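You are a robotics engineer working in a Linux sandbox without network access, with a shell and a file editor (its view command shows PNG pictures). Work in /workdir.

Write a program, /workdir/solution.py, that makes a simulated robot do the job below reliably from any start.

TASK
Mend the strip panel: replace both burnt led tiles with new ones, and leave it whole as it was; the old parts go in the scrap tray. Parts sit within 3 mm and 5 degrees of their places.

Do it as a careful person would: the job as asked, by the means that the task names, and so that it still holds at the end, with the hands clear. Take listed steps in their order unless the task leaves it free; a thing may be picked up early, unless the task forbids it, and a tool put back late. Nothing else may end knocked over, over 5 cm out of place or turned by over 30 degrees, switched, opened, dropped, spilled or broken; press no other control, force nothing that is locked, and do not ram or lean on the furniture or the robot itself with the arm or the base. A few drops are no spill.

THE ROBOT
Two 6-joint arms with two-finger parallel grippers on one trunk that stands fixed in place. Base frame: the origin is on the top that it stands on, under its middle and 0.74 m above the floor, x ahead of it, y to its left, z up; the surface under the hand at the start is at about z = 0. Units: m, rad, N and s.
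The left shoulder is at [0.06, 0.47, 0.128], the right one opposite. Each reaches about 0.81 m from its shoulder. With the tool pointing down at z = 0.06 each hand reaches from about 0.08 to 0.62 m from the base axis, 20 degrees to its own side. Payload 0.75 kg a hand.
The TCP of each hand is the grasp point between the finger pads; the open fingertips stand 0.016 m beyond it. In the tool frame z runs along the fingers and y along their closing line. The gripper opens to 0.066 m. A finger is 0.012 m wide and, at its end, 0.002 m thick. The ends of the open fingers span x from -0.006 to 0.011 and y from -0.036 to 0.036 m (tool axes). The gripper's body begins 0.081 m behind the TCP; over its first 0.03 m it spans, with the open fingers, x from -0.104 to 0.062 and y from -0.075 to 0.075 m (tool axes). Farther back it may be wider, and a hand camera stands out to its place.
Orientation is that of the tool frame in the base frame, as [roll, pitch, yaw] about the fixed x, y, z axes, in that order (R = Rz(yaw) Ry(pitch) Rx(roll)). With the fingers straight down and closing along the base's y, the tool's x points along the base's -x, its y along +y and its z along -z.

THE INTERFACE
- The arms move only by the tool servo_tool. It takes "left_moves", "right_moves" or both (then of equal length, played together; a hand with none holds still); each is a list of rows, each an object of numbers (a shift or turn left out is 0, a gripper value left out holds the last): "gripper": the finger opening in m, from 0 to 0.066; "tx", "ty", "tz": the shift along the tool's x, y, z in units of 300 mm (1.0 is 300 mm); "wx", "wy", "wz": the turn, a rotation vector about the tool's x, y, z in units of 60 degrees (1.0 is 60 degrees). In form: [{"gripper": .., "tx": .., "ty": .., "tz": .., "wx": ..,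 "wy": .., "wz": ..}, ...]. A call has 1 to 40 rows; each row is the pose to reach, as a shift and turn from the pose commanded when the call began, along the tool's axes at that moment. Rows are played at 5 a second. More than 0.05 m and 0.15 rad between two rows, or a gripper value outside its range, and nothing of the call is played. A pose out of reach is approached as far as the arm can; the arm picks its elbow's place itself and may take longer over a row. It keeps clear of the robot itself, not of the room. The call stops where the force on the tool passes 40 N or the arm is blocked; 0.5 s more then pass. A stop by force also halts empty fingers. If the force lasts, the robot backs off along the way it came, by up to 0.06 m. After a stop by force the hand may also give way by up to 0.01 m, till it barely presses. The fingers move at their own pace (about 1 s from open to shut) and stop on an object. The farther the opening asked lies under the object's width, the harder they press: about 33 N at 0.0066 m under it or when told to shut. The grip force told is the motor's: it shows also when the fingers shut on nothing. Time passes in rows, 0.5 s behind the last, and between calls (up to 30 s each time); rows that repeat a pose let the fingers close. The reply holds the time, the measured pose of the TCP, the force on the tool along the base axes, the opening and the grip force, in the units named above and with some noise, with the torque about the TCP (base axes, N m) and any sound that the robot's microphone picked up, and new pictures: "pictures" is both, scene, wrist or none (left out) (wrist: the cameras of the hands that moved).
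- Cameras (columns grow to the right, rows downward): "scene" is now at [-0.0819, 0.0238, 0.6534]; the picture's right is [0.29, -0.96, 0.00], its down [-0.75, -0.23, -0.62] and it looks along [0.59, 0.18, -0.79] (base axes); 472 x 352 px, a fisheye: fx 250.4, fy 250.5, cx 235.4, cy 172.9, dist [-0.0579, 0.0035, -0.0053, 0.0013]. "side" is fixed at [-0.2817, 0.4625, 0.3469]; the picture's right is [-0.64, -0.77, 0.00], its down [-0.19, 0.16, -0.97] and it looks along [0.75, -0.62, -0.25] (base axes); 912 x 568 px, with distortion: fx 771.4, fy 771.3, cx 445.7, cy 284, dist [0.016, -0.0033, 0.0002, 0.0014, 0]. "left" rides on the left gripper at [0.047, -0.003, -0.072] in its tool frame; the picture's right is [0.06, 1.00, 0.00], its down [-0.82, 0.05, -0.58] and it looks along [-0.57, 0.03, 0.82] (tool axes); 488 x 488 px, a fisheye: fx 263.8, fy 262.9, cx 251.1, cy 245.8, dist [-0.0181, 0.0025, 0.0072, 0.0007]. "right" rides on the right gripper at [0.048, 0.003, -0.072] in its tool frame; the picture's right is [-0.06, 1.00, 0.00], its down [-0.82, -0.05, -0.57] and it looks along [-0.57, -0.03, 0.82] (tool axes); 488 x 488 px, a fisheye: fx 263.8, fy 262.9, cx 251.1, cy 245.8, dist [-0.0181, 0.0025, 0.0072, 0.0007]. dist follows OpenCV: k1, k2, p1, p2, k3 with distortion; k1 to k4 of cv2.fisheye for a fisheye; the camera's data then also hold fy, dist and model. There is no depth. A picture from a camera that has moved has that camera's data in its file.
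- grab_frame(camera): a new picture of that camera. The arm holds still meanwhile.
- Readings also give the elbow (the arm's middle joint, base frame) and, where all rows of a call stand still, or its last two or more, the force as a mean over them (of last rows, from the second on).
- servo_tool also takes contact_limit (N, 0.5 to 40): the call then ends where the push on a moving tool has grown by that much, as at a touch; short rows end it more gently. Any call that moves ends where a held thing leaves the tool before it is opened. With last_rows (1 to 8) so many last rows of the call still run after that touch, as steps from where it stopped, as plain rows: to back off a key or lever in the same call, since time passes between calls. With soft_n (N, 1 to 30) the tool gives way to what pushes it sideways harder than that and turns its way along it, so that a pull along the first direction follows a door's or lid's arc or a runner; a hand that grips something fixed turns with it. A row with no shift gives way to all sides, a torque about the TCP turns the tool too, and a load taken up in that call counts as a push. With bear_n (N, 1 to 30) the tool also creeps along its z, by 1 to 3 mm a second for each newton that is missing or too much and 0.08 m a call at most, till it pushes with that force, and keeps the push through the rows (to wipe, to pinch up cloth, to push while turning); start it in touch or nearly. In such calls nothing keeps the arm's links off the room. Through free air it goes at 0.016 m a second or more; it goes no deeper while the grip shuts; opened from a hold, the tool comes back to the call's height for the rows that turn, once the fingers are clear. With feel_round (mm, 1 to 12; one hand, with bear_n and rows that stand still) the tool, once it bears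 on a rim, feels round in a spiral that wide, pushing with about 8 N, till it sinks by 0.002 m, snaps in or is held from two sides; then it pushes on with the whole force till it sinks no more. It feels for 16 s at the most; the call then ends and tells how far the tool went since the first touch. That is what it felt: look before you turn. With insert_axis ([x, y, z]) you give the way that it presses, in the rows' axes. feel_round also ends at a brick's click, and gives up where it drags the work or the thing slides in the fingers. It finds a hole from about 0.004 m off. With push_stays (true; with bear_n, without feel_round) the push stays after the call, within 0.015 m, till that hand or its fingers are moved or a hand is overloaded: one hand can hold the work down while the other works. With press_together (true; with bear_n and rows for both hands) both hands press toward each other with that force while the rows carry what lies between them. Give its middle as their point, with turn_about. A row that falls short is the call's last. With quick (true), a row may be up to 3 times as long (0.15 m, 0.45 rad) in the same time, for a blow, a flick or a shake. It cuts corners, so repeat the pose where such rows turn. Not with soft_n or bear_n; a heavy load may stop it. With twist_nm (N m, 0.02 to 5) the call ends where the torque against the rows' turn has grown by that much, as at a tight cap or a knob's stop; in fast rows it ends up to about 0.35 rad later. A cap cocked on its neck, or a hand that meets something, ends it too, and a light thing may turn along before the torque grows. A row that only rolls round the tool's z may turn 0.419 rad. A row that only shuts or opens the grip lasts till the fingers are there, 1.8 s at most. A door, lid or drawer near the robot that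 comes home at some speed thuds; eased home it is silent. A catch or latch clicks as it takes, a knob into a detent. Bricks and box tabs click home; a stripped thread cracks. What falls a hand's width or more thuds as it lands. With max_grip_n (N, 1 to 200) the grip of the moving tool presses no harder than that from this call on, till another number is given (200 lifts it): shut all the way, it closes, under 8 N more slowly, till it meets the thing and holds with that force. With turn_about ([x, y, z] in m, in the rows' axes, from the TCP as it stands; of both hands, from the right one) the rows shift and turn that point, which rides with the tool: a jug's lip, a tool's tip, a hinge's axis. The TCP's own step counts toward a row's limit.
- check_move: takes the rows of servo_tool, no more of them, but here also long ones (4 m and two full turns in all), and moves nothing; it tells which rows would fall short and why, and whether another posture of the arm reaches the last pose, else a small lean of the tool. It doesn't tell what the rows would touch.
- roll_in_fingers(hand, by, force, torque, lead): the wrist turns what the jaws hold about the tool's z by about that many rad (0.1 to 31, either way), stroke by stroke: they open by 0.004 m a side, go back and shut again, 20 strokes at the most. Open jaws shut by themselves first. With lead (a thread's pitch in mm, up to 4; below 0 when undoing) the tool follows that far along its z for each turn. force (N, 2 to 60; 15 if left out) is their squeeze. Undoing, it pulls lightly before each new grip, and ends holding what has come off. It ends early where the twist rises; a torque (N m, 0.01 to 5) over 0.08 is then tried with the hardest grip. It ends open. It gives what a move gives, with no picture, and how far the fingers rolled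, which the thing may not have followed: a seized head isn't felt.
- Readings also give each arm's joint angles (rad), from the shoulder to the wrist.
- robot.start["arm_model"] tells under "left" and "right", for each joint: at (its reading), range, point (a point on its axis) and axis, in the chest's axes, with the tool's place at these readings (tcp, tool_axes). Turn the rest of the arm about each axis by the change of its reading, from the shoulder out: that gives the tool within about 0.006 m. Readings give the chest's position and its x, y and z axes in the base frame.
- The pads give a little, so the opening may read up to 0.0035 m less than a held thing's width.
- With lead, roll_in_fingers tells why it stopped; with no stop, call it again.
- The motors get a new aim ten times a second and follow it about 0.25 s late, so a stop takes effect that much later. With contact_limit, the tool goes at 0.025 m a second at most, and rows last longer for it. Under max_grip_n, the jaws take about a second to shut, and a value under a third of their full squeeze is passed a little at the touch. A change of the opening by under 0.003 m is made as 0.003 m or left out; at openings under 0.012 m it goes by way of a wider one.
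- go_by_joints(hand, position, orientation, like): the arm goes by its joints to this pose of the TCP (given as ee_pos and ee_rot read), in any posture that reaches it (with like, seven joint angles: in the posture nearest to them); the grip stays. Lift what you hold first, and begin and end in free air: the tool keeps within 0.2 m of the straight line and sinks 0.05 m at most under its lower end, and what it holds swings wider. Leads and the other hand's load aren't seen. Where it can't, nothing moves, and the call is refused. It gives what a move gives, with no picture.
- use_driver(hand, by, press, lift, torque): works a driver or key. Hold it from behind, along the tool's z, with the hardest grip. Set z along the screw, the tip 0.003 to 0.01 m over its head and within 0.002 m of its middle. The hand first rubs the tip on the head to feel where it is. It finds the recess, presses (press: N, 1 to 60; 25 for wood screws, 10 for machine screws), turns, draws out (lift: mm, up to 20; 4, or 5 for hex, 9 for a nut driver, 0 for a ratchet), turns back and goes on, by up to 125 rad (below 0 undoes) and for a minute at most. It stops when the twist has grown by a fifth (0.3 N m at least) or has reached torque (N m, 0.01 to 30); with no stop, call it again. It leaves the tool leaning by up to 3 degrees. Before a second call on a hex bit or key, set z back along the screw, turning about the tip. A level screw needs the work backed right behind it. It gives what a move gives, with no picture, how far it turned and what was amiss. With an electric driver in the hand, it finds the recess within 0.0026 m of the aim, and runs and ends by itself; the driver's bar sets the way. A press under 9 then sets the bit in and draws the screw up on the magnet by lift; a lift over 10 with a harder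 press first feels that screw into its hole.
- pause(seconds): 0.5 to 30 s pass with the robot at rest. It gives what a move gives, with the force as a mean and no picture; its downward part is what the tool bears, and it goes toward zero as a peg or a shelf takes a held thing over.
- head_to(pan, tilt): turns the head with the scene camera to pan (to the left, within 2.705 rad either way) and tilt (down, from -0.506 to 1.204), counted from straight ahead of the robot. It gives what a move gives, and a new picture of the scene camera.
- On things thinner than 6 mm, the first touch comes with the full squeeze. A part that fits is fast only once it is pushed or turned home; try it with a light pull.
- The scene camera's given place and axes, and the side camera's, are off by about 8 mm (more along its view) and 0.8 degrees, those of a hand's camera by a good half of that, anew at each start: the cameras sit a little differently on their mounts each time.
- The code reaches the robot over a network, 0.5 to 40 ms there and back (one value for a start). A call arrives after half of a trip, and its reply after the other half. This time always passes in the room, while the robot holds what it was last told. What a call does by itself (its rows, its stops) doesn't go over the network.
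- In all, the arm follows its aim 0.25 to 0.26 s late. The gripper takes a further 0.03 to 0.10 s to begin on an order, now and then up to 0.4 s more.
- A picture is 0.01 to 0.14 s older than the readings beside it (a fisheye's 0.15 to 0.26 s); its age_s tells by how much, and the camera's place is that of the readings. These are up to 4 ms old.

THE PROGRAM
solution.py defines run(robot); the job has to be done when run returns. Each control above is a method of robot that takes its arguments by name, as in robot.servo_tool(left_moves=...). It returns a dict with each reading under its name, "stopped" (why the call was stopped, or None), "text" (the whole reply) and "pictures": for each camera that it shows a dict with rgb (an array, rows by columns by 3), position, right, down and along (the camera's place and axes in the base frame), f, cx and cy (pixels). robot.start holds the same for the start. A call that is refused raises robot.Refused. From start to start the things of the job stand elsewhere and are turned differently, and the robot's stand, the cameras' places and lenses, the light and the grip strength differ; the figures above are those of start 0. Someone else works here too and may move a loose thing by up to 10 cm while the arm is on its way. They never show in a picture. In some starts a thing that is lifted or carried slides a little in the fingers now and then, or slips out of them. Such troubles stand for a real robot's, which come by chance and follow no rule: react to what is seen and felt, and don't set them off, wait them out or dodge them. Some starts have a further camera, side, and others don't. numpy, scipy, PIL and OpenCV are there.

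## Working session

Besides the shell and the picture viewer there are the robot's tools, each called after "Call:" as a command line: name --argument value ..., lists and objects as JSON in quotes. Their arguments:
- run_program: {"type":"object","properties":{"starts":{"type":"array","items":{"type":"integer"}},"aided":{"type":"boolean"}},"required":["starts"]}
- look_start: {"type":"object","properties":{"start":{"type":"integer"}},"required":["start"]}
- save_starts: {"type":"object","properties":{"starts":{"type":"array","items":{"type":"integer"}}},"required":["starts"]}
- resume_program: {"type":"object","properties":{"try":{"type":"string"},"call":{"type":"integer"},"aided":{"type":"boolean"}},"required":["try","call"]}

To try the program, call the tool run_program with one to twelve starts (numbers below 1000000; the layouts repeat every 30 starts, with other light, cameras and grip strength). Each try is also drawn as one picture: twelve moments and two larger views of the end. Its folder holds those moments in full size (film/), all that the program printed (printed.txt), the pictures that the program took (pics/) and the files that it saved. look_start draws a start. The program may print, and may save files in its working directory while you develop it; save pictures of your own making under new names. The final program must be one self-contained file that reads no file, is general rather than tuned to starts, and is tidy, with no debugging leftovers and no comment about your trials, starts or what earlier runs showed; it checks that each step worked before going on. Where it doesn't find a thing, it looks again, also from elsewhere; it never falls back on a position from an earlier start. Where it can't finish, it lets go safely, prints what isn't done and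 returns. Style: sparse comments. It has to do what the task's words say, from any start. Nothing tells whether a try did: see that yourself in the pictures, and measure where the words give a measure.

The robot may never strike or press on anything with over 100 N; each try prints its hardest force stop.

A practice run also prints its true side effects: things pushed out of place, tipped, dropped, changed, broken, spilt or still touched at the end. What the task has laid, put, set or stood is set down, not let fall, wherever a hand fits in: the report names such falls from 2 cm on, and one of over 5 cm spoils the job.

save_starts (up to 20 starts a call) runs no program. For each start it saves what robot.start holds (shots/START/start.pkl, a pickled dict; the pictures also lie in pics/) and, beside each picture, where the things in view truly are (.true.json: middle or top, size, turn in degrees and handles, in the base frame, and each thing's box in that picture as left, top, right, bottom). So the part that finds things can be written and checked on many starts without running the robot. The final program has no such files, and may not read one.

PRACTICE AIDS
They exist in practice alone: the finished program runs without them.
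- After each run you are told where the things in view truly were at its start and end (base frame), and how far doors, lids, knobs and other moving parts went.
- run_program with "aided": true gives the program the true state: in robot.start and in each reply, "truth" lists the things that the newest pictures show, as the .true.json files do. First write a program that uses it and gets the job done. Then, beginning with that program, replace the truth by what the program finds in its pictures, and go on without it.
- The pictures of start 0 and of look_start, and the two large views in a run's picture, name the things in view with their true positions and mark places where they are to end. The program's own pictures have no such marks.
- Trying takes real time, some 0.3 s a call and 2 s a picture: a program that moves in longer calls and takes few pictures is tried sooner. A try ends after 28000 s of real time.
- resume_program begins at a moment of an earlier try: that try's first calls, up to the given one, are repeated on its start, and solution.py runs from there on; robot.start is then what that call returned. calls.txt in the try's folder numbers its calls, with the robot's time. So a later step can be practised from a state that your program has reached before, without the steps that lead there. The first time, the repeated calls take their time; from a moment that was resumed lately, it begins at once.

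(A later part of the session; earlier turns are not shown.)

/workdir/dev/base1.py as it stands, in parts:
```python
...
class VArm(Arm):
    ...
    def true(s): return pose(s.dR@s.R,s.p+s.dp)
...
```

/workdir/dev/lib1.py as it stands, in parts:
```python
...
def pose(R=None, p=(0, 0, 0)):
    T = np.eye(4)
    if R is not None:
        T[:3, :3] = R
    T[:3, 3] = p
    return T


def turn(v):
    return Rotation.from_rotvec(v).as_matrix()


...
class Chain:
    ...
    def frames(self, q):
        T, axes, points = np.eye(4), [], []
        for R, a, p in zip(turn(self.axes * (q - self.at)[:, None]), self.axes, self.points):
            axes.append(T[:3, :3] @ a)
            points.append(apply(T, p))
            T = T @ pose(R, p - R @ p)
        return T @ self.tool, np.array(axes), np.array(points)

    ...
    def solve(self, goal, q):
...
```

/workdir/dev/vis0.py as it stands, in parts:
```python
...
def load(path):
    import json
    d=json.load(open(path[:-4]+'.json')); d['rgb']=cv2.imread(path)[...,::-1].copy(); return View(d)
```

View /workdir/tmp/a.png

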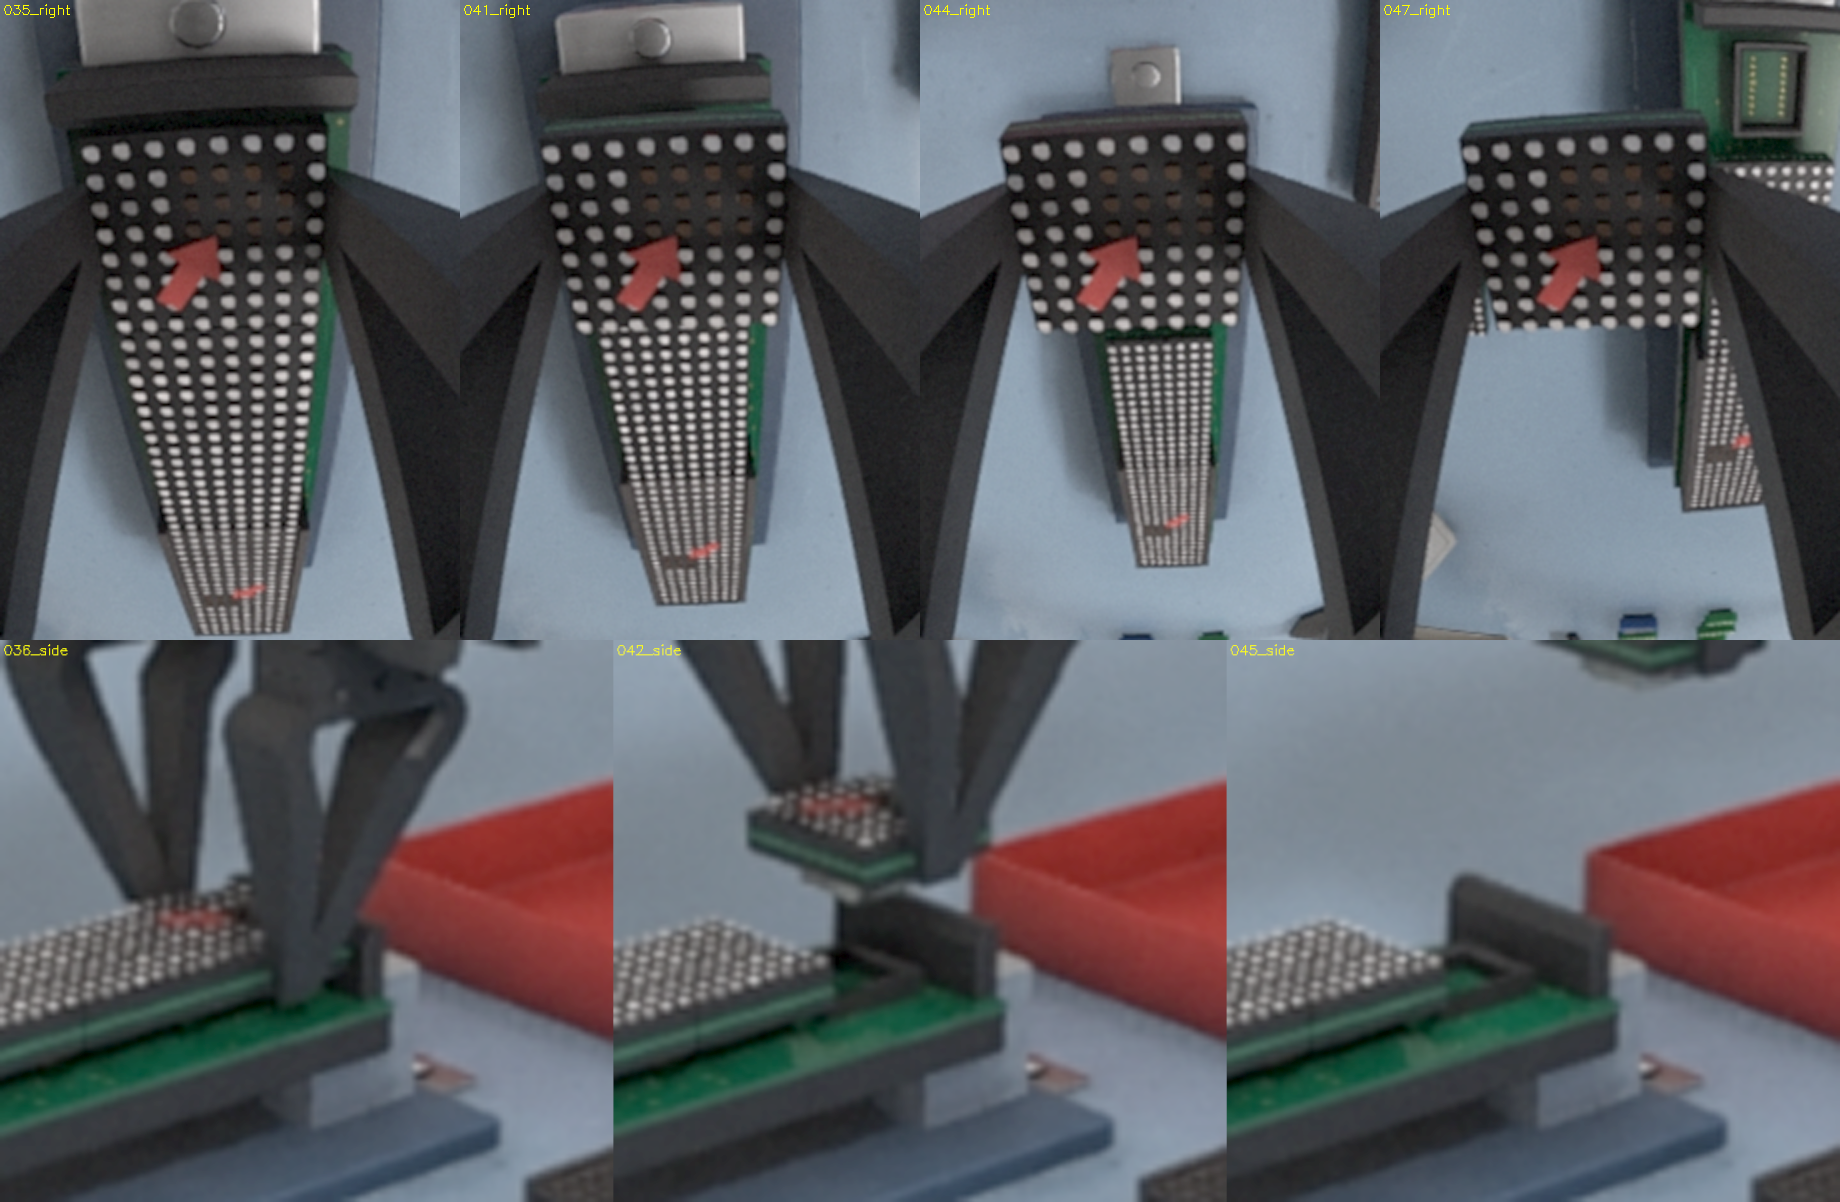

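```bash
cd /workdir; cat > tmp/t8.py <<'E'
import pickle
exec(open('dev/lib1.py').read())
np.set_printoptions(precision=2,suppress=True,linewidth=220)
log=pickle.load(open('runs/007_start0/log.pkl','rb')); side='right'
ch=Chain(log[0][2]['arm_model'][side],np.array([0,0,0.128]))
rp=lambda d:pose(Rotation.from_euler('xyz',d[side+'_ee_rot']).as_matrix(),d[side+'_ee_pos'])
C=rp(log[0][2]); prev=None; rows=[]
for n,k,d in log[1:]:
    if side+'_moves' not in k: continue
    r=k[side+'_moves'][-1]; C=C@pose(turn(np.array([r['wx'],r['wy'],r['wz']])*np.pi/3),np.array([r['tx'],r['ty'],r['tz']])*.3)
    q=ch.solve(rp(d),np.array(d[side+'_joint angles'])[ch.keep]); T,A,P=ch.frames(q); J=np.r_[np.cross(A,T[:3,3]-P).T,A.T]
    if d['stopped']: C=rp(d); prev=None; continue
    lag=ch.solve(C,q)-q; F=np.r_[d[side+'_ft_force'],d[side+'_ft_torque']]
    if F[2]>7: print(lag*1e3,-J.T@F,F)
print(ch.range)
E
python3 tmp/t8.py | head -22
python3 - <<'E'
import json,glob,numpy as np
for s in range(30):
    th={}
    for f in glob.glob(f'/workdir/shots/{s}/pics/*.true.json'):
        for t in json.load(open(f))['things']: th[(t['name'],tuple(t.get('centre',t.get('top'))))]=t
    L=[t for t in th.values() if t['name']=='leaflet']; M=[t['centre'] for t in th.values() if 'mask' in t['name']]; pc=np.mean(M,0)
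    o=[]
    for t in th.values():
        if t['name']=='led tile' and t['centre'][2]<.03:
            c=np.array(t['centre'][:2]); a=''
            if L:
                y=np.radians(L[0]['yaw']); u=np.array([np.cos(y),np.sin(y)]); n=np.array([-u[1],u[0]]); d=c-L[0]['centre'][:2]
                a='leaf %4.0f side %4.0f'%((-d@n-.0965)*1e3,(abs(d@u)-.21)*1e3)
            d=np.maximum(abs(c-pc[:2])-[.04,.145],0)
            o.append('%s panel %3.0f L %.2f R %.2f'%(a,np.hypot(*d)*1e3,np.hypot(*(c-[.06,.47])),np.hypot(*(c-[.06,-.47]))))
    print(s,' | '.join(o))
E
```

```text
[ 6.3  10.79  8.77 -0.57 -5.55 -1.26] [ 0.19  3.43  1.5  -0.05 -0.46 -0.07] [-1.   -2.    8.2  -0.05  0.   -0.07]
[  6.41  14.84  12.9   -0.18 -13.71  -2.04] [ 0.78  5.38  1.97  0.22 -1.01 -0.04] [-1.3  -5.   13.1  -0.11 -0.01 -0.03]
[  6.23  20.95  13.77   0.65 -18.03  -1.08] [ 0.59  7.02  2.93  0.07 -1.06 -0.06] [-1.8  -4.9  16.9  -0.13  0.   -0.05]
[  6.48  27.43  14.     0.83 -21.31   0.68] [ 0.5   8.64  3.2   0.03 -1.58 -0.03] [-3.4  -7.   21.   -0.14  0.   -0.02]
[  6.6   31.7   17.83   1.24 -29.38  -0.12] [ 0.46  9.21  2.92  0.09 -2.08  0.  ] [-4.6  -8.8  22.8  -0.23  0.01  0.02]
[  6.67  36.47  20.88   1.65 -37.16  -0.94] [ 0.51 11.67  3.74  0.02 -2.65 -0.04] [ -5.9  -10.8   29.    -0.32   0.08  -0.01]
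[  7.5   35.64  16.76   1.46 -32.13  -1.59] [ 0.48 10.05  3.25 -0.05 -2.5  -0.08] [-4.6  -8.7  25.8  -0.54  0.33 -0.02]
[  7.44  40.29  20.01   1.9  -39.98  -2.58] [ 0.9  12.1   3.56  0.06 -3.19 -0.13] [ -5.8  -12.    31.1   -0.59   0.34  -0.07]
[  7.77  46.48  20.69   1.26 -43.66  -4.39] [ 0.82 13.84  4.53  0.04 -3.24 -0.08] [ -6.1  -12.3   35.1   -0.61   0.31  -0.02]
[-3.24 10.6  12.93  3.38 -8.26 -3.93] [ 0.09  4.04  1.89 -0.01 -0.58 -0.05] [-1.   -1.7   9.9  -0.25  0.04 -0.03]
[ -2.5   15.91  14.94   2.45 -13.91  -4.32] [ 0.15  6.26  2.55  0.04 -1.15 -0.06] [-2.3  -3.8  15.5  -0.39  0.02 -0.04]
[ -1.88  21.07  17.56   1.52 -20.18  -2.89] [-0.17  7.66  3.04 -0.07 -1.39 -0.08] [-3.7  -4.5  18.8  -0.42 -0.06 -0.06]
[ -1.69  26.06  20.52   1.27 -27.3   -3.26] [-0.    8.55  3.29 -0.03 -1.68 -0.12] [-4.   -5.5  21.2  -0.52 -0.01 -0.09]
[ -1.08  31.28  22.71   0.34 -33.11  -2.8 ] [-0.08 10.48  4.02 -0.14 -2.03 -0.14] [-5.1  -6.7  25.9  -0.56  0.02 -0.11]
[ -1.39  37.39  23.56   1.19 -37.31  -2.98] [-0.1  12.23  4.3  -0.16 -2.52 -0.12] [-6.8  -9.2  30.1  -0.49 -0.02 -0.09]
[ -0.71  42.94  24.04  -1.13 -40.24  -0.61] [-0.18 13.42  4.58 -0.18 -2.9  -0.05] [ -7.7  -10.5   33.2   -0.55   0.04  -0.02]
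[ -1.42  48.39  25.66   0.42 -45.22  -2.58] [-0.09 14.05  4.49 -0.17 -3.26 -0.06] [ -8.5  -12.    35.    -0.58   0.09  -0.02]
[  5.17  10.49  11.4    2.38 -10.06  -1.4 ] [ 0.37  3.16  1.55 -0.03 -0.38  0.04] [ 0.   -1.7   7.6  -0.02  0.17  0.05]
[  5.24  14.96  14.08   2.73 -17.    -4.14] [ 1.04  4.75  2.04  0.18 -0.76  0.12] [ 0.4  -4.2  11.5   0.02  0.27  0.14]
[  5.33  20.42   9.81   4.47 -13.79  -0.71] [ 0.78  5.21  1.9   0.04 -1.03  0.1 ] [-1.   -5.1  12.7   0.06  0.27  0.11]
[  6.14  21.63  10.8    4.59 -16.05  -0.19] [ 0.88  5.08  1.48  0.16 -1.17  0.03] [-1.7  -6.2  12.4   0.06  0.1   0.03]
[  6.4   25.73  13.37   4.93 -22.71  -0.7 ] [ 0.22  7.48  2.97 -0.01 -1.29 -0.06] [-2.9  -5.   18.2  -0.26 -0.02 -0.05]
0 leaf   93 side -159 panel  89 L 0.61 R 0.59 | leaf  371 side -204 panel 112 L 0.47 R 0.49
1 leaf  183 side  -68 panel 116 L 0.31 R 0.75 | leaf   62 side -108 panel  62 L 0.58 R 0.60
2 leaf  -17 side  175 panel 121 L 0.41 R 0.79 | leaf   75 side -158 panel  38 L 0.66 R 0.49
3 leaf   79 side  -70 panel  42 L 0.52 R 0.64 | leaf  316 side   90 panel 188 L 0.26 R 0.71
4 leaf  135 side  114 panel 196 L 0.37 R 0.86 | leaf  105 side  -92 panel  84 L 0.51 R 0.70
5 leaf   93 side -173 panel  66 L 0.61 R 0.57 | leaf  298 side -174 panel  56 L 0.48 R 0.51
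6 leaf   78 side   40 panel 122 L 0.37 R 0.77 | leaf  101 side -114 panel  42 L 0.64 R 0.46
7 leaf  129 side  214 panel 151 L 0.28 R 0.78 | leaf  284 side  121 panel 136 L 0.32 R 0.64
8 leaf   73 side  104 panel 129 L 0.41 R 0.73 | leaf  332 side -103 panel 106 L 0.49 R 0.45
9 leaf   39 side  121 panel  62 L 0.44 R 0.73 | leaf  -42 side   97 panel 130 L 0.51 R 0.76
10 leaf  208 side -112 panel  97 L 0.34 R 0.66 | leaf  193 side -148 panel  50 L 0.49 R 0.51
11  panel 119 L 0.55 R 0.40 |  panel  97 L 0.64 R 0.52
12 leaf   90 side -208 panel  74 L 0.57 R 0.62 | leaf   67 side  -82 panel  90 L 0.49 R 0.73
13 leaf   68 side   36 panel 122 L 0.47 R 0.73 | leaf  299 side -143 panel  61 L 0.45 R 0.51
14 leaf  211 side  -62 panel 152 L 0.30 R 0.79 | leaf   89 side  -38 panel  38 L 0.61 R 0.54
15 leaf  108 side  -80 panel 107 L 0.40 R 0.78 | leaf   88 side -178 panel  36 L 0.47 R 0.69
16 leaf  282 side -119 panel 110 L 0.42 R 0.53 | leaf  219 side  -54 panel  60 L 0.50 R 0.46
17  panel 186 L 0.28 R 0.77 |  panel  40 L 0.44 R 0.64
18 leaf  274 side -183 panel 107 L 0.56 R 0.40 | leaf  173 side   81 panel  91 L 0.33 R 0.73
19 leaf   79 side  -93 panel  87 L 0.46 R 0.70 | leaf  284 side  -38 panel  92 L 0.28 R 0.70
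20 leaf  269 side -174 panel  59 L 0.42 R 0.54 | leaf   87 side  -92 panel  43 L 0.43 R 0.68
21 leaf  160 side  144 panel  77 L 0.32 R 0.68 | leaf  218 side   -8 panel  83 L 0.45 R 0.52
22 leaf  298 side   45 panel  53 L 0.36 R 0.63 | leaf  107 side    8 panel  60 L 0.50 R 0.68
23 leaf  352 side  -55 panel  80 L 0.51 R 0.46 | leaf   94 side  139 panel 155 L 0.53 R 0.73
24 leaf   91 side -148 panel  70 L 0.64 R 0.55 | leaf  175 side  192 panel 138 L 0.32 R 0.78
25 leaf   58 side -113 panel 107 L 0.60 R 0.63 | leaf  105 side  -40 panel  63 L 0.63 R 0.55
26 leaf  434 side -200 panel 173 L 0.39 R 0.55 | leaf   69 side  -71 panel 116 L 0.65 R 0.59
27 leaf  305 side  -75 panel  90 L 0.41 R 0.56 | leaf   91 side -126 panel  55 L 0.70 R 0.48
28 leaf  348 side   74 panel 135 L 0.26 R 0.73 | leaf  202 side  156 panel 189 L 0.31 R 0.84
29 leaf  284 side -124 panel  33 L 0.50 R 0.51 | leaf  132 side    7 panel  50 L 0.49 R 0.68
```

```bash
cd /workdir && ls && ls dev runs && wc -l dev/*.py && cat dev/lib1.py
```

```text
dev
pics
runs
shots
solution.py
start0
tmp
dev:
base0.py
base1.py
e1.py
e2.py
e3.py
e4.py
e5.py
kin0.py
lib1.py
mont.py
rec.py
vis0.py

runs:
003_start0
004_start0
005_start0
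005_start12
005_start4
006_start0
007_start0
   38 dev/base0.py
   39 dev/base1.py
   23 dev/e1.py
   23 dev/e2.py
   10 dev/e3.py
   43 dev/e4.py
   46 dev/e5.py
   26 dev/kin0.py
  334 dev/lib1.py
   15 dev/mont.py
   16 dev/rec.py
   96 dev/vis0.py
  709 total
import cv2
import numpy as np
from scipy.ndimage import map_coordinates
from scipy.optimize import least_squares
from scipy.spatial import cKDTree
from scipy.spatial.transform import Rotation

MM = 0.001
PITCH = 4.8 * MM
LED_Z = 0.054
OPEN = 0.066
UP = np.array([0.0, 0.0, 1.0])


def pose(R=None, p=(0, 0, 0)):
    T = np.eye(4)
    if R is not None:
        T[:3, :3] = R
    T[:3, 3] = p
    return T


def turn(v):
    return Rotation.from_rotvec(v).as_matrix()


def inv(T):
    return pose(T[:3, :3].T, -T[:3, :3].T @ T[:3, 3])


def apply(T, P):
    return np.asarray(P) @ T[:3, :3].T + T[:3, 3]


def gap(A, B):
    return np.r_[A[:3, 3] - B[:3, 3], Rotation.from_matrix(A[:3, :3] @ B[:3, :3].T).as_rotvec()]


def shift(T, e):
    return pose(turn(e[3:]) @ T[:3, :3], T[:3, 3] + e[:3])


def raised(T, h):
    return pose(T[:3, :3], T[:3, 3] + h * UP)


def level(x, y, z, yaw=0.0):
    return pose(turn(yaw * UP), (x, y, z))


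def pe(e):
    return '%5.1f %5.1f %5.1f | %5.2f %5.2f %5.2f' % (*(e[:3] * 1e3), *np.degrees(e[3:]))


class View:
    def __init__(self, pic):
        self.rgb = np.asarray(pic["rgb"])
        u, _, vt = np.linalg.svd(np.c_[pic["right"], pic["down"], pic["along"]])
        self.T = pose(u @ vt, pic["position"])
        self.f = np.array([pic["f"], pic.get("fy", pic["f"])])
        self.c = np.array([pic["cx"], pic["cy"]])
        self.k = np.asarray(pic["dist"], float)

    def bend(self, t):
        s, k = t * t, self.k
        return t * (1 + s * (k[0] + s * (k[1] + s * (k[2] + s * k[3]))))

    def project(self, P):
        r = np.maximum(np.hypot(P[..., 0], P[..., 1]), 1e-9)
        t = np.minimum(np.arctan2(r, P[..., 2]), 1.5)
        return P[..., :2] * (self.bend(t) / r)[..., None] * self.f + self.c

    def flat(self, T, box, res, img=None):
        xs, ys = np.arange(box[0], box[1], res), np.arange(box[2], box[3], res)
        px = self.project(xs[None, :, None] * T[:3, 0] + ys[:, None, None] * T[:3, 1] + T[:3, 3]).astype(np.float32)
        return cv2.remap(self.rgb if img is None else img, px[..., 0], px[..., 1], cv2.INTER_CUBIC)


def find_dots(view, T, box, res=0.6 * MM):
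    g = view.flat(T, box, res).min(2).astype(np.float32)
    wide = cv2.GaussianBlur(g, (0, 0), 2.2 * MM / res)
    d = cv2.GaussianBlur(g, (0, 0), 0.8 * MM / res) - wide
    top = (d >= cv2.dilate(d, np.ones((7, 7), np.uint8))) & (d > 0.03 * (wide + 12))
    top[[0, -1]] = top[:, [0, -1]] = False
    y, x = np.nonzero(top)
    dx, dy = (d[y, x + 1] - d[y, x - 1]) / 2, (d[y + 1, x] - d[y - 1, x]) / 2
    xx, yy = d[y, x + 1] + d[y, x - 1] - 2 * d[y, x], d[y + 1, x] + d[y - 1, x] - 2 * d[y, x]
    xy = (d[y + 1, x + 1] + d[y - 1, x - 1] - d[y + 1, x - 1] - d[y - 1, x + 1]) / 4
    det = xx * yy - xy * xy
    ok = det > 0.14 * (xx + yy) ** 2
    det = np.where(ok, det, 1)
    x, y = x - np.clip((yy * dx - xy * dy) / det, -1, 1), y - np.clip((xx * dy - xy * dx) / det, -1, 1)
    P = np.c_[box[0] + x * res, box[2] + y * res, 0 * x][ok]
    return P[:, :2], view.project(apply(T, P))


def lattices(P, least=12):
    if len(P) < least:
        return []
    tree = cKDTree(P)
    dist, near = tree.query(P, 5)
    used, found = np.zeros(len(P), bool), []
    for s in np.argsort(dist[:, 4] / dist[:, 1]):
        if used[s] or not 0.7 * PITCH < dist[s, 1] < 1.3 * PITCH or dist[s, 4] > 1.3 * dist[s, 1]:
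            continue
        v = P[near[s, 1:]] - P[s]
        v = v[np.argsort((np.arctan2(v[:, 1], v[:, 0]) + np.pi / 4) % (2 * np.pi))]
        if np.linalg.norm(v[:2] + v[2:], axis=1).max() > 0.2 * PITCH:
            continue
        cells, mine, todo = {(0, 0): s}, {s}, [((0, 0), (v[:2] - v[2:]) / 2)]
        while todo:
            (i, j), basis = todo.pop(0)
            for axis, sign in ((0, 1), (0, -1), (1, 1), (1, -1)):
                key = (i + sign * (axis == 0), j + sign * (axis == 1))
                if key in cells:
                    continue
                miss, n = tree.query(P[cells[i, j]] + sign * basis[axis])
                if miss < 0.2 * PITCH and n not in mine and not used[n]:
                    new = basis.copy()
                    new[axis] = 0.7 * basis[axis] + 0.3 * sign * (P[n] - P[cells[i, j]])
                    cells[key] = n
                    mine.add(n)
                    todo.append((key, new))
        cells = {(i, j): n for (i, j), n in cells.items()
                 if any({(i + a, j), (i, j + b), (i + a, j + b)} <= cells.keys() for a in (1, -1) for b in (1, -1))}
        if len(cells) >= least:
            ids = np.array(list(cells.values()))
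            used[ids] = True
            found.append((np.array(list(cells)), ids))
    return sorted(found, key=lambda f: -len(f[1]))


def grid(ij, rows):
    return np.c_[(ij[:, 0] - 3.5) * PITCH, (ij[:, 1] - (rows - 1) / 2) * PITCH, 0 * ij[:, 0]]


def fit(view, T, P, px):
    r = least_squares(lambda e: (view.project(apply(shift(T, e), P)) - px).ravel(), np.zeros(6),
                      x_scale=[MM] * 3 + [0.02] * 3, loss="soft_l1", f_scale=0.4)
    return shift(T, r.x), r.fun.std()


def finger_edges():
    points, dirs, sides = [], [], []
    for s in (1, -1):
        outer = np.array([[16.8, s * 53.3, -30], [7.1, s * 34.9, 16]]) * MM
        tip = np.array([[7.1, s * 33, 16], [-2.8, s * 33, 16]]) * MM
        inner = np.array([[-2.8, s * 33, 16], [-21.5, s * 37.8, -40]]) * MM
        for (a, b), ts in ((outer, np.linspace(0.05, 0.9, 12)), (tip, np.linspace(0.2, 0.8, 6)), (inner, np.linspace(0.08, 0.98, 12))):
            points += [a + (b - a) * t for t in ts]
            dirs += [(b - a) / np.linalg.norm(b - a)] * len(ts)
            sides += [s] * len(ts)
    return np.array(points), np.array(dirs), np.array(sides)


def find_mount(views, told):
    view = views[0]
    g = cv2.GaussianBlur(np.max([v.rgb.max(2) for v in views], 0).astype(np.float32), (0, 0), 0.7)
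    P, D, S = finger_edges()

    def at(px):
        return map_coordinates(g, [px[..., 1], px[..., 0]], order=1, mode="nearest")

    def outline(e):
        X = inv(shift(told, e))
        px = view.project(apply(X, P))
        t = view.project(apply(X, P + 0.1 * MM * D)) - px
        return px, np.c_[-t[:, 1], t[:, 0]] * (S / np.linalg.norm(t, axis=1))[:, None]

    normal = outline(np.zeros(6))[1]
    moves = np.stack(np.meshgrid(*[np.arange(-16, 17, 2) * MM] * 3), -1).reshape(-1, 3)
    px = view.project(apply(inv(told), P)[None] - (moves @ told[:3, :3])[:, None])
    score = np.clip(np.log((at(px + 5 * normal) + 15) / (at(px - 5 * normal) + 15)), 0, 0.7).mean(1)
    e = np.r_[moves[score.argmax()], 0, 0, 0]
    for reach in (8, 3, 3):
        px, normal = outline(e)
        steps = np.arange(-reach, reach + 0.1, 0.25)
        scan = px[:, None] + steps[None, :, None] * normal[:, None]
        rise = at(scan + normal[:, None]) - at(scan - normal[:, None])
        edge, ok = px + steps[rise.argmax(1), None] * normal, rise.max(1) > 8
        e = least_squares(lambda e: np.r_[((outline(e)[0] - edge) * normal).sum(1)[ok], e / ([0.01] * 3 + [0.003] * 3)],
                          e, loss="cauchy", f_scale=0.6, x_scale=[MM] * 3 + [0.01] * 3).x
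    return shift(told, e)


class Chain:
    def __init__(self, model, chest):
        self.keep = [i for i, a in enumerate(model["axis"]) if np.linalg.norm(a) > 0.5]
        self.at = np.array(model["at"])[self.keep]
        self.range = np.array(model["range"])[self.keep]
        self.points = np.array(model["point"])[self.keep] + chest
        self.axes = np.array(model["axis"])[self.keep]
        self.axes /= np.linalg.norm(self.axes, axis=1)[:, None]
        u, _, vt = np.linalg.svd(np.array(model["tool_axes"]).T)
        self.tool = pose(u @ vt, np.array(model["tcp"]) + chest)

    def frames(self, q):
        T, axes, points = np.eye(4), [], []
        for R, a, p in zip(turn(self.axes * (q - self.at)[:, None]), self.axes, self.points):
            axes.append(T[:3, :3] @ a)
            points.append(apply(T, p))
            T = T @ pose(R, p - R @ p)
        return T @ self.tool, np.array(axes), np.array(points)

    def forward(self, q):
        return self.frames(q)[0]

    def solve(self, goal, q):
        for _ in range(40):
            T, axes, points = self.frames(q)
            J = np.r_[np.cross(axes, T[:3, 3] - points).T, axes.T]
            dq = np.linalg.solve(J.T @ J + 1e-6 * np.eye(6), J.T @ gap(goal, T))
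            q = q + dq * min(1, 0.3 / (abs(dq).max() + 1e-12))
            if abs(dq).max() < 1e-6:
                break
        return q


def line(A, B, step=0.03):
    e = gap(B, A)
    n = max(1, int(np.ceil(max(np.linalg.norm(e[:3]) / step, np.linalg.norm(e[3:]) / 0.13))))
    return [shift(A, e * (i + 1) / n) for i in range(n)]


class Hand:
    def __init__(self, robot, side):
        self.robot, self.side = robot, side
        self.chain = Chain(robot.start["arm_model"][side], np.array(robot.start["chest position"]))
        self.take(robot.start)
        self.aim = self.read
        self.first = View(robot.start["pictures"][side])
        self.told = self.mount = inv(self.read) @ self.first.T
        self.bias, self.local, self.fixes = np.zeros(12), np.zeros(6), []

    def take(self, reply):
        self.reply, key = reply, self.side + "_"
        self.read = pose(Rotation.from_euler("xyz", reply[key + "ee_rot"]).as_matrix(), reply[key + "ee_pos"])
        self.q = self.chain.solve(self.read, np.array(reply[key + "joint angles"])[self.chain.keep])
        self.force, self.width = np.array(reply[key + "ft_force"]), reply[key + "width"]

    def model(self, q, bias):
        return shift(self.chain.forward(q + bias[:6]), np.r_[bias[6:9], 0, 0, 0])

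    def tcp(self):
        return shift(self.model(self.q, self.bias), self.local)

    def eye(self, bias=None):
        return shift(self.mount, np.r_[0, 0, 0, (self.bias if bias is None else bias)[9:]])

    def reading_for(self, goal):
        goal = shift(shift(goal, -self.local), np.r_[-self.bias[6:9], 0, 0, 0])
        return self.chain.forward(self.chain.solve(goal, self.q + self.bias[:6]) - self.bias[:6])

    def learn(self, camera):
        self.fixes.append((self.q, camera))
        prior = [0.03, 0.015, 0.015, 0.06, 0.03, 0.04] + [0.015] * 3 + [0.005] * 3

        def misses(b):
            each = [gap(T, self.model(q, b) @ self.eye(b)) / ([0.5 * MM] * 3 + [0.003] * 3) for q, T in self.fixes[-12:]]
            return np.concatenate(each + [b / prior])

        self.bias = least_squares(misses, self.bias, x_scale=prior, loss="soft_l1").x
        self.anchor(camera)

    def anchor(self, camera):
        self.local = gap(camera @ inv(self.eye()), self.model(self.q, self.bias))

    def look(self):
        view = View(self.robot.grab_frame(camera=self.side)["pictures"][self.side])
        view.T = self.tcp() @ self.eye()
        return view

    def play(self, aims, grip=None, **options):
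        rows = []
        for T in aims:
            e = gap(inv(self.aim) @ T, np.eye(4))
            rows.append(dict(zip(("tx", "ty", "tz", "wx", "wy", "wz"), map(float, np.r_[e[:3] / 0.3, e[3:] * 3 / np.pi]))))
            if grip is not None:
                rows[-1]["gripper"] = float(grip)
        self.take(self.robot.servo_tool(**{self.side + "_moves": rows}, **options))
        if self.reply["stopped"]:
            way = gap(aims[-1], self.aim)
            done = gap(self.read, self.aim)[:3] @ way[:3] / max(way[:3] @ way[:3], 1e-9)
            self.aim = shift(self.aim, way * done)
        else:
            self.aim = aims[-1]
        return self.reply

    def move(self, goal, step=0.03, **options):
        aim = self.reading_for(goal)
        return self.play(line(self.aim, aim, step) + [aim], **options)

    def nudge(self, e, step=0.01, hold=1, **options):
        aim = shift(self.aim, np.r_[e, np.zeros(6 - len(e))])
        return self.play(line(self.aim, aim, step) + [aim] * hold, **options)

    def settle(self, goal, tol=(1, 1, 1.5, 0.6), tries=8):
        limit = np.r_[np.array(tol[:3]) * MM, [np.radians(tol[3])] * 3]
        for n in range(tries):
            e = gap(goal, self.tcp())
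            if (abs(e) < limit).all():
                break
            self.nudge(e)
        print('  settle', n, pe(gap(goal, self.tcp())))

    def grip(self, width, **options):
        return self.play([self.aim] * 7, grip=width, **options)

    def says(self):
        return [l for l in self.reply['text'].split('\n') if not l.startswith(('left_','right_','chest','head','time_s','right joints','left joints'))]


def down(x, y, z, yaw, lean=0.0):
    return pose(turn(yaw * UP) @ np.diag([1.0, -1, -1]) @ turn([0, lean, 0]), (x, y, z))


def find_grid(view, prior, rows, whole=False, margin=0.03):
    T = inv(view.T) @ prior
    half = rows * PITCH / 2 + margin
    P, px = find_dots(view, T, (-0.02 - margin, 0.02 + margin, -half, half))
    for ij, ids in lattices(P):
        ij = ij - ij.min(0)
        guess = np.round(np.median(P[ids] / PITCH + [3.5, (rows - 1) / 2] - ij, 0)).astype(int)
        for axis, n in ((0, 8), (1, rows)):
            count = np.bincount(ij[:, axis])
            if len(count) >= n:
                guess[axis] = -np.argmax(np.convolve(count, np.ones(n), "valid"))
            elif whole:
                return None
        ij = ij + guess
        ok = ((ij >= 0) & (ij < (8, rows))).all(1)
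        T, rms = fit(view, T, grid(ij[ok], rows), px[ids[ok]])
        print('  grid', rows, 'n', ok.sum(), 'rms %.2f' % rms, 'vs prior', pe(gap(view.T @ T, prior)))
        return T
```

```bash
cd /workdir && cat dev/e5.py dev/rec.py dev/mont.py && cat dev/vis0.py
```

```text
W=level(0.31,-0.01,LED_Z)
def fix(A,learn=True,**k):
    v=A.look(); T=find_grid(v,W,48,**k)
    if T is not None: (A.learn if learn else A.anchor)(W@inv(T))
    return v
def tr(A,names=('burnt',)):
    return [(t['centre'],t['yaw'],t['tilt']) for t in A.reply.get('truth',[]) if any(n in t['name'] for n in names) and t['centre'][1]<-0.02]
def st(A,tag,names=('burnt',)):
    print(tag,'tcp',np.round(A.tcp()[:3,3]*1e3,1),'lag',np.round(gap(A.aim,A.read)[:3]*1e3,1),'F',A.force,'w',A.width,A.says(),tr(A,names))
def pull(A,names=('burnt',)):
    for i in range(10):
        A.nudge([0,0,0.005]); 
        if 'pop' in A.reply['text']: break
        F=A.force
    st(A,'pulled %d'%i,names)
def prep(robot):
    L=Hand(robot,'left'); A=Hand(robot,'right'); Y=-np.pi/2
    L.move(down(0.25,0.3,0.25,np.pi))
    A.move(down(0.31,-0.068,0.17,Y)); v=A.look(); A.mount=find_mount([v,A.first],A.told); print(pe(gap(A.mount,A.told)))
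    fix(A,whole=True)
    for z in (0.12,0.08):
        A.move(down(0.31,-0.068,z,Y)); fix(A)
    G=down(0.31,-0.068,0.057,Y); A.settle(raised(G,0.02)); A.nudge([0,0,-0.02]); A.settle(G); fix(A)
    A.grip(0); st(A,'grip'); pull(A,('mask',))
    A.nudge([0,0,0.05]); A.move(down(0.2,-0.17,0.11,Y)); A.move(down(0.2,-0.17,0.035,Y)); A.nudge([0,0,-0.03],contact_limit=5); st(A,'parked',('mask',))
    A.grip(OPEN); A.nudge([0,0,0.08],0.03)
    return L,A,Y
def run(robot):
    L,A,Y=prep(robot)
    G=down(0.31,-0.106,0.057,Y)
    A.move(raised(G,0.05)); fix(A); A.move(raised(G,0.02)); A.settle(raised(G,0.02)); fix(A); A.nudge([0,0,-0.02]); A.settle(G); fix(A)
    A.grip(0); st(A,'grip'); fix(A,False); home=A.tcp(); robot.grab_frame(camera='side')
    pull(A); A.nudge([0,0,0.03]); A.look(); robot.grab_frame(camera='side')
    A.move(down(0.31,-0.17,0.12,Y)); A.look(); robot.grab_frame(camera='side')
    A.move(down(0.36,-0.1,0.12,Y)); A.look()
    A.move(raised(home,0.04))
    for off in ((0,0),(0.002,0),(0,0.0015),(0,-0.0015)):
        print('--- offset',off)
        H=shift(home,np.r_[off[0],off[1],0.02,0,0,0])
        A.move(raised(H,0.01)); A.settle(H,(0.5,0.5,2,0.5)); 
        for i in range(14):
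            A.nudge([0,0,-0.003],0.001,pictures='wrist' if i in (3,7) else 'none'); st(A,'dn')
            if 'click' in A.reply['text'] or A.reply['stopped']: break
        A.look()
        if 'click' in A.reply['text']: pull(A)
        A.move(raised(home,0.04))

class Rec:
    def __init__(s,r):
        s._r=r; s.start=r.start; s.Refused=r.Refused; s.log=[('start',{},r.start)]
    def __getattr__(s,n):
        f=getattr(s._r,n)
        def g(**k):
            d=f(**k); s.log.append((n,k,d)); return d
        return g
    def save(s):
        import pickle; pickle.dump(s.log,open('log.pkl','wb'))
_run=run
def run(robot):
    r=Rec(robot)
    try: _run(r)
    finally: r.save()
import sys,cv2,numpy as np,glob
# usage: mont.py out cols scale crop(x0,y0,x1,y1|-) files...
out,cols,sc,crop=sys.argv[1],int(sys.argv[2]),float(sys.argv[3]),sys.argv[4]
ims=[]
for f in sys.argv[5:]:
    a=cv2.imread(f)
    if crop!='-':
        x0,y0,x1,y1=map(int,crop.split(',')); a=a[y0:y1,x0:x1]
    a=cv2.resize(a,None,fx=sc,fy=sc,interpolation=cv2.INTER_CUBIC if sc>1 else cv2.INTER_AREA)
    cv2.putText(a,f.split('/')[-1][:-4],(3,14),0,0.45,(0,255,255),1)
    ims.append(a)
h=max(i.shape[0] for i in ims); w=max(i.shape[1] for i in ims)
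ims=[cv2.copyMakeBorder(i,0,h-i.shape[0],0,w-i.shape[1],0) for i in ims]
while len(ims)%cols: ims.append(np.zeros_like(ims[0]))
cv2.imwrite(out,np.vstack([np.hstack(ims[i:i+cols]) for i in range(0,len(ims),cols)]))
import numpy as np, cv2
from scipy.spatial.transform import Rotation as Rot
from scipy.spatial import cKDTree
from scipy.optimize import least_squares
PITCH=0.0048
def pose(R=None,p=(0,0,0)):
    T=np.eye(4)
    if R is not None: T[:3,:3]=R
    T[:3,3]=p
    return T
def inv(T):
    return pose(T[:3,:3].T,-T[:3,:3].T@T[:3,3])
def apply(T,P):
    return np.asarray(P)@T[:3,:3].T+T[:3,3]
def twist(v):
    return pose(Rot.from_rotvec(v[3:]).as_matrix(),v[:3])
def untwist(T):
    return np.r_[T[:3,3],Rot.from_matrix(T[:3,:3]).as_rotvec()]
def fmt(T):
    v=untwist(T); return '[%7.1f %7.1f %7.1f | %6.2f %6.2f %6.2f]'%(*(v[:3]*1e3),*np.degrees(v[3:]))

class View:
    def __init__(self,pic):
        self.rgb=np.asarray(pic['rgb'])
        u,_,vt=np.linalg.svd(np.c_[pic['right'],pic['down'],pic['along']])
        self.T=pose(u@vt,pic['position'])
        self.f=np.array([pic['f'],pic.get('fy',pic['f'])]); self.c=np.array([pic['cx'],pic['cy']])
        self.k=np.asarray(pic['dist'],float)
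    def bend(self,t):
        s=t*t; k=self.k
        return t*(1+s*(k[0]+s*(k[1]+s*(k[2]+s*k[3]))))
    def project(self,P):
        r=np.maximum(np.hypot(P[...,0],P[...,1]),1e-9)
        t=np.minimum(np.arctan2(r,P[...,2]),1.5)
        return P[...,:2]*(self.bend(t)/r)[...,None]*self.f+self.c
    def rays(self,px):
        d=(np.asarray(px,float)-self.c)/self.f; r=np.maximum(np.linalg.norm(d,axis=-1),1e-9); t=r.copy()
        for _ in range(8): t=t*r/self.bend(t)
        return np.concatenate([d*(np.sin(t)/r)[...,None],np.cos(t)[...,None]],-1)
    def flat(self,T,box,res,img=None):
        xs=np.arange(box[0],box[1],res); ys=np.arange(box[2],box[3],res)
        P=xs[None,:,None]*T[:3,0]+ys[:,None,None]*T[:3,1]+T[:3,3]
        px=self.project(P).astype(np.float32)
        return cv2.remap(self.rgb if img is None else img,px[...,0],px[...,1],cv2.INTER_CUBIC,borderMode=cv2.BORDER_CONSTANT)

def find_dots(view,T,box,res=0.0006):
    g=view.flat(T,box,res).min(2).astype(np.float32)
    a=cv2.GaussianBlur(g,(0,0),0.0008/res); b=cv2.GaussianBlur(g,(0,0),0.0022/res)
    d=(a-b)/(b+12)
    n=int(0.002/res)*2+1
    top=(d>=cv2.dilate(d,np.ones((n,n),np.uint8)))&(d>0.03)
    top[[0,-1]]=False; top[:,[0,-1]]=False
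    y,x=np.nonzero(top); d=a-b
    dx=(d[y,x+1]-d[y,x-1])/2; dy=(d[y+1,x]-d[y-1,x])/2
    xx=d[y,x+1]+d[y,x-1]-2*d[y,x]; yy=d[y+1,x]+d[y-1,x]-2*d[y,x]
    xy=(d[y+1,x+1]+d[y-1,x-1]-d[y+1,x-1]-d[y-1,x+1])/4
    det=xx*yy-xy*xy
    ok=det>0.14*(xx+yy)**2
    det=np.where(ok,det,1)
    x=x-np.clip((yy*dx-xy*dy)/det,-1,1); y=y-np.clip((xx*dy-xy*dx)/det,-1,1)
    P=np.c_[box[0]+x*res,box[2]+y*res,0*x][ok]
    return P[:,:2],view.project(apply(T,P))

def lattices(P,least=12):
    if len(P)<least: return []
    tree=cKDTree(P); dist,near=tree.query(P,5)
    used=np.zeros(len(P),bool); out=[]
    for s in np.argsort(dist[:,4]/dist[:,1]):
        if used[s] or not 0.7*PITCH<dist[s,1]<1.3*PITCH or dist[s,4]>1.3*dist[s,1]: continue
        v=P[near[s,1:]]-P[s]
        v=v[np.argsort((np.arctan2(v[:,1],v[:,0])+np.pi/4)%(2*np.pi))]
        if max(np.linalg.norm(v[0]+v[2]),np.linalg.norm(v[1]+v[3]))>0.2*PITCH: continue
        cells={(0,0):s}; todo=[((0,0),np.array([v[0]-v[2],v[1]-v[3]])/2)]; mine={s}
        while todo:
            (i,j),B=todo.pop(0)
            for ax,sg in ((0,1),(0,-1),(1,1),(1,-1)):
                key=(i+sg*(ax==0),j+sg*(ax==1))
                if key in cells: continue
                e,n=tree.query(P[cells[i,j]]+sg*B[ax])
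                if e>0.2*PITCH or n in mine or used[n]: continue
                C=B.copy(); C[ax]=0.7*B[ax]+0.3*sg*(P[n]-P[cells[i,j]])
                cells[key]=n; mine.add(n); todo.append((key,C))
        for _ in range(2):
            cells={(i,j):n for (i,j),n in cells.items() if any((i+a,j) in cells and (i,j+b) in cells and (i+a,j+b) in cells for a in (1,-1) for b in (1,-1))}
        if len(cells)>=least:
            ids=np.array(list(cells.values())); used[ids]=True
            out.append((np.array(list(cells)),ids))
    return sorted(out,key=lambda l:-len(l[1]))

def fit(view,T,P,px):
    f=lambda v:(view.project(apply(T@twist(v),P))-px).ravel()
    r=least_squares(f,np.zeros(6),x_scale=[.001]*3+[.02]*3,loss='soft_l1',f_scale=0.4)
    return T@twist(r.x),r.fun.reshape(-1,2)
def load(path):
    import json
    d=json.load(open(path[:-4]+'.json')); d['rgb']=cv2.imread(path)[...,::-1].copy(); return View(d)
```

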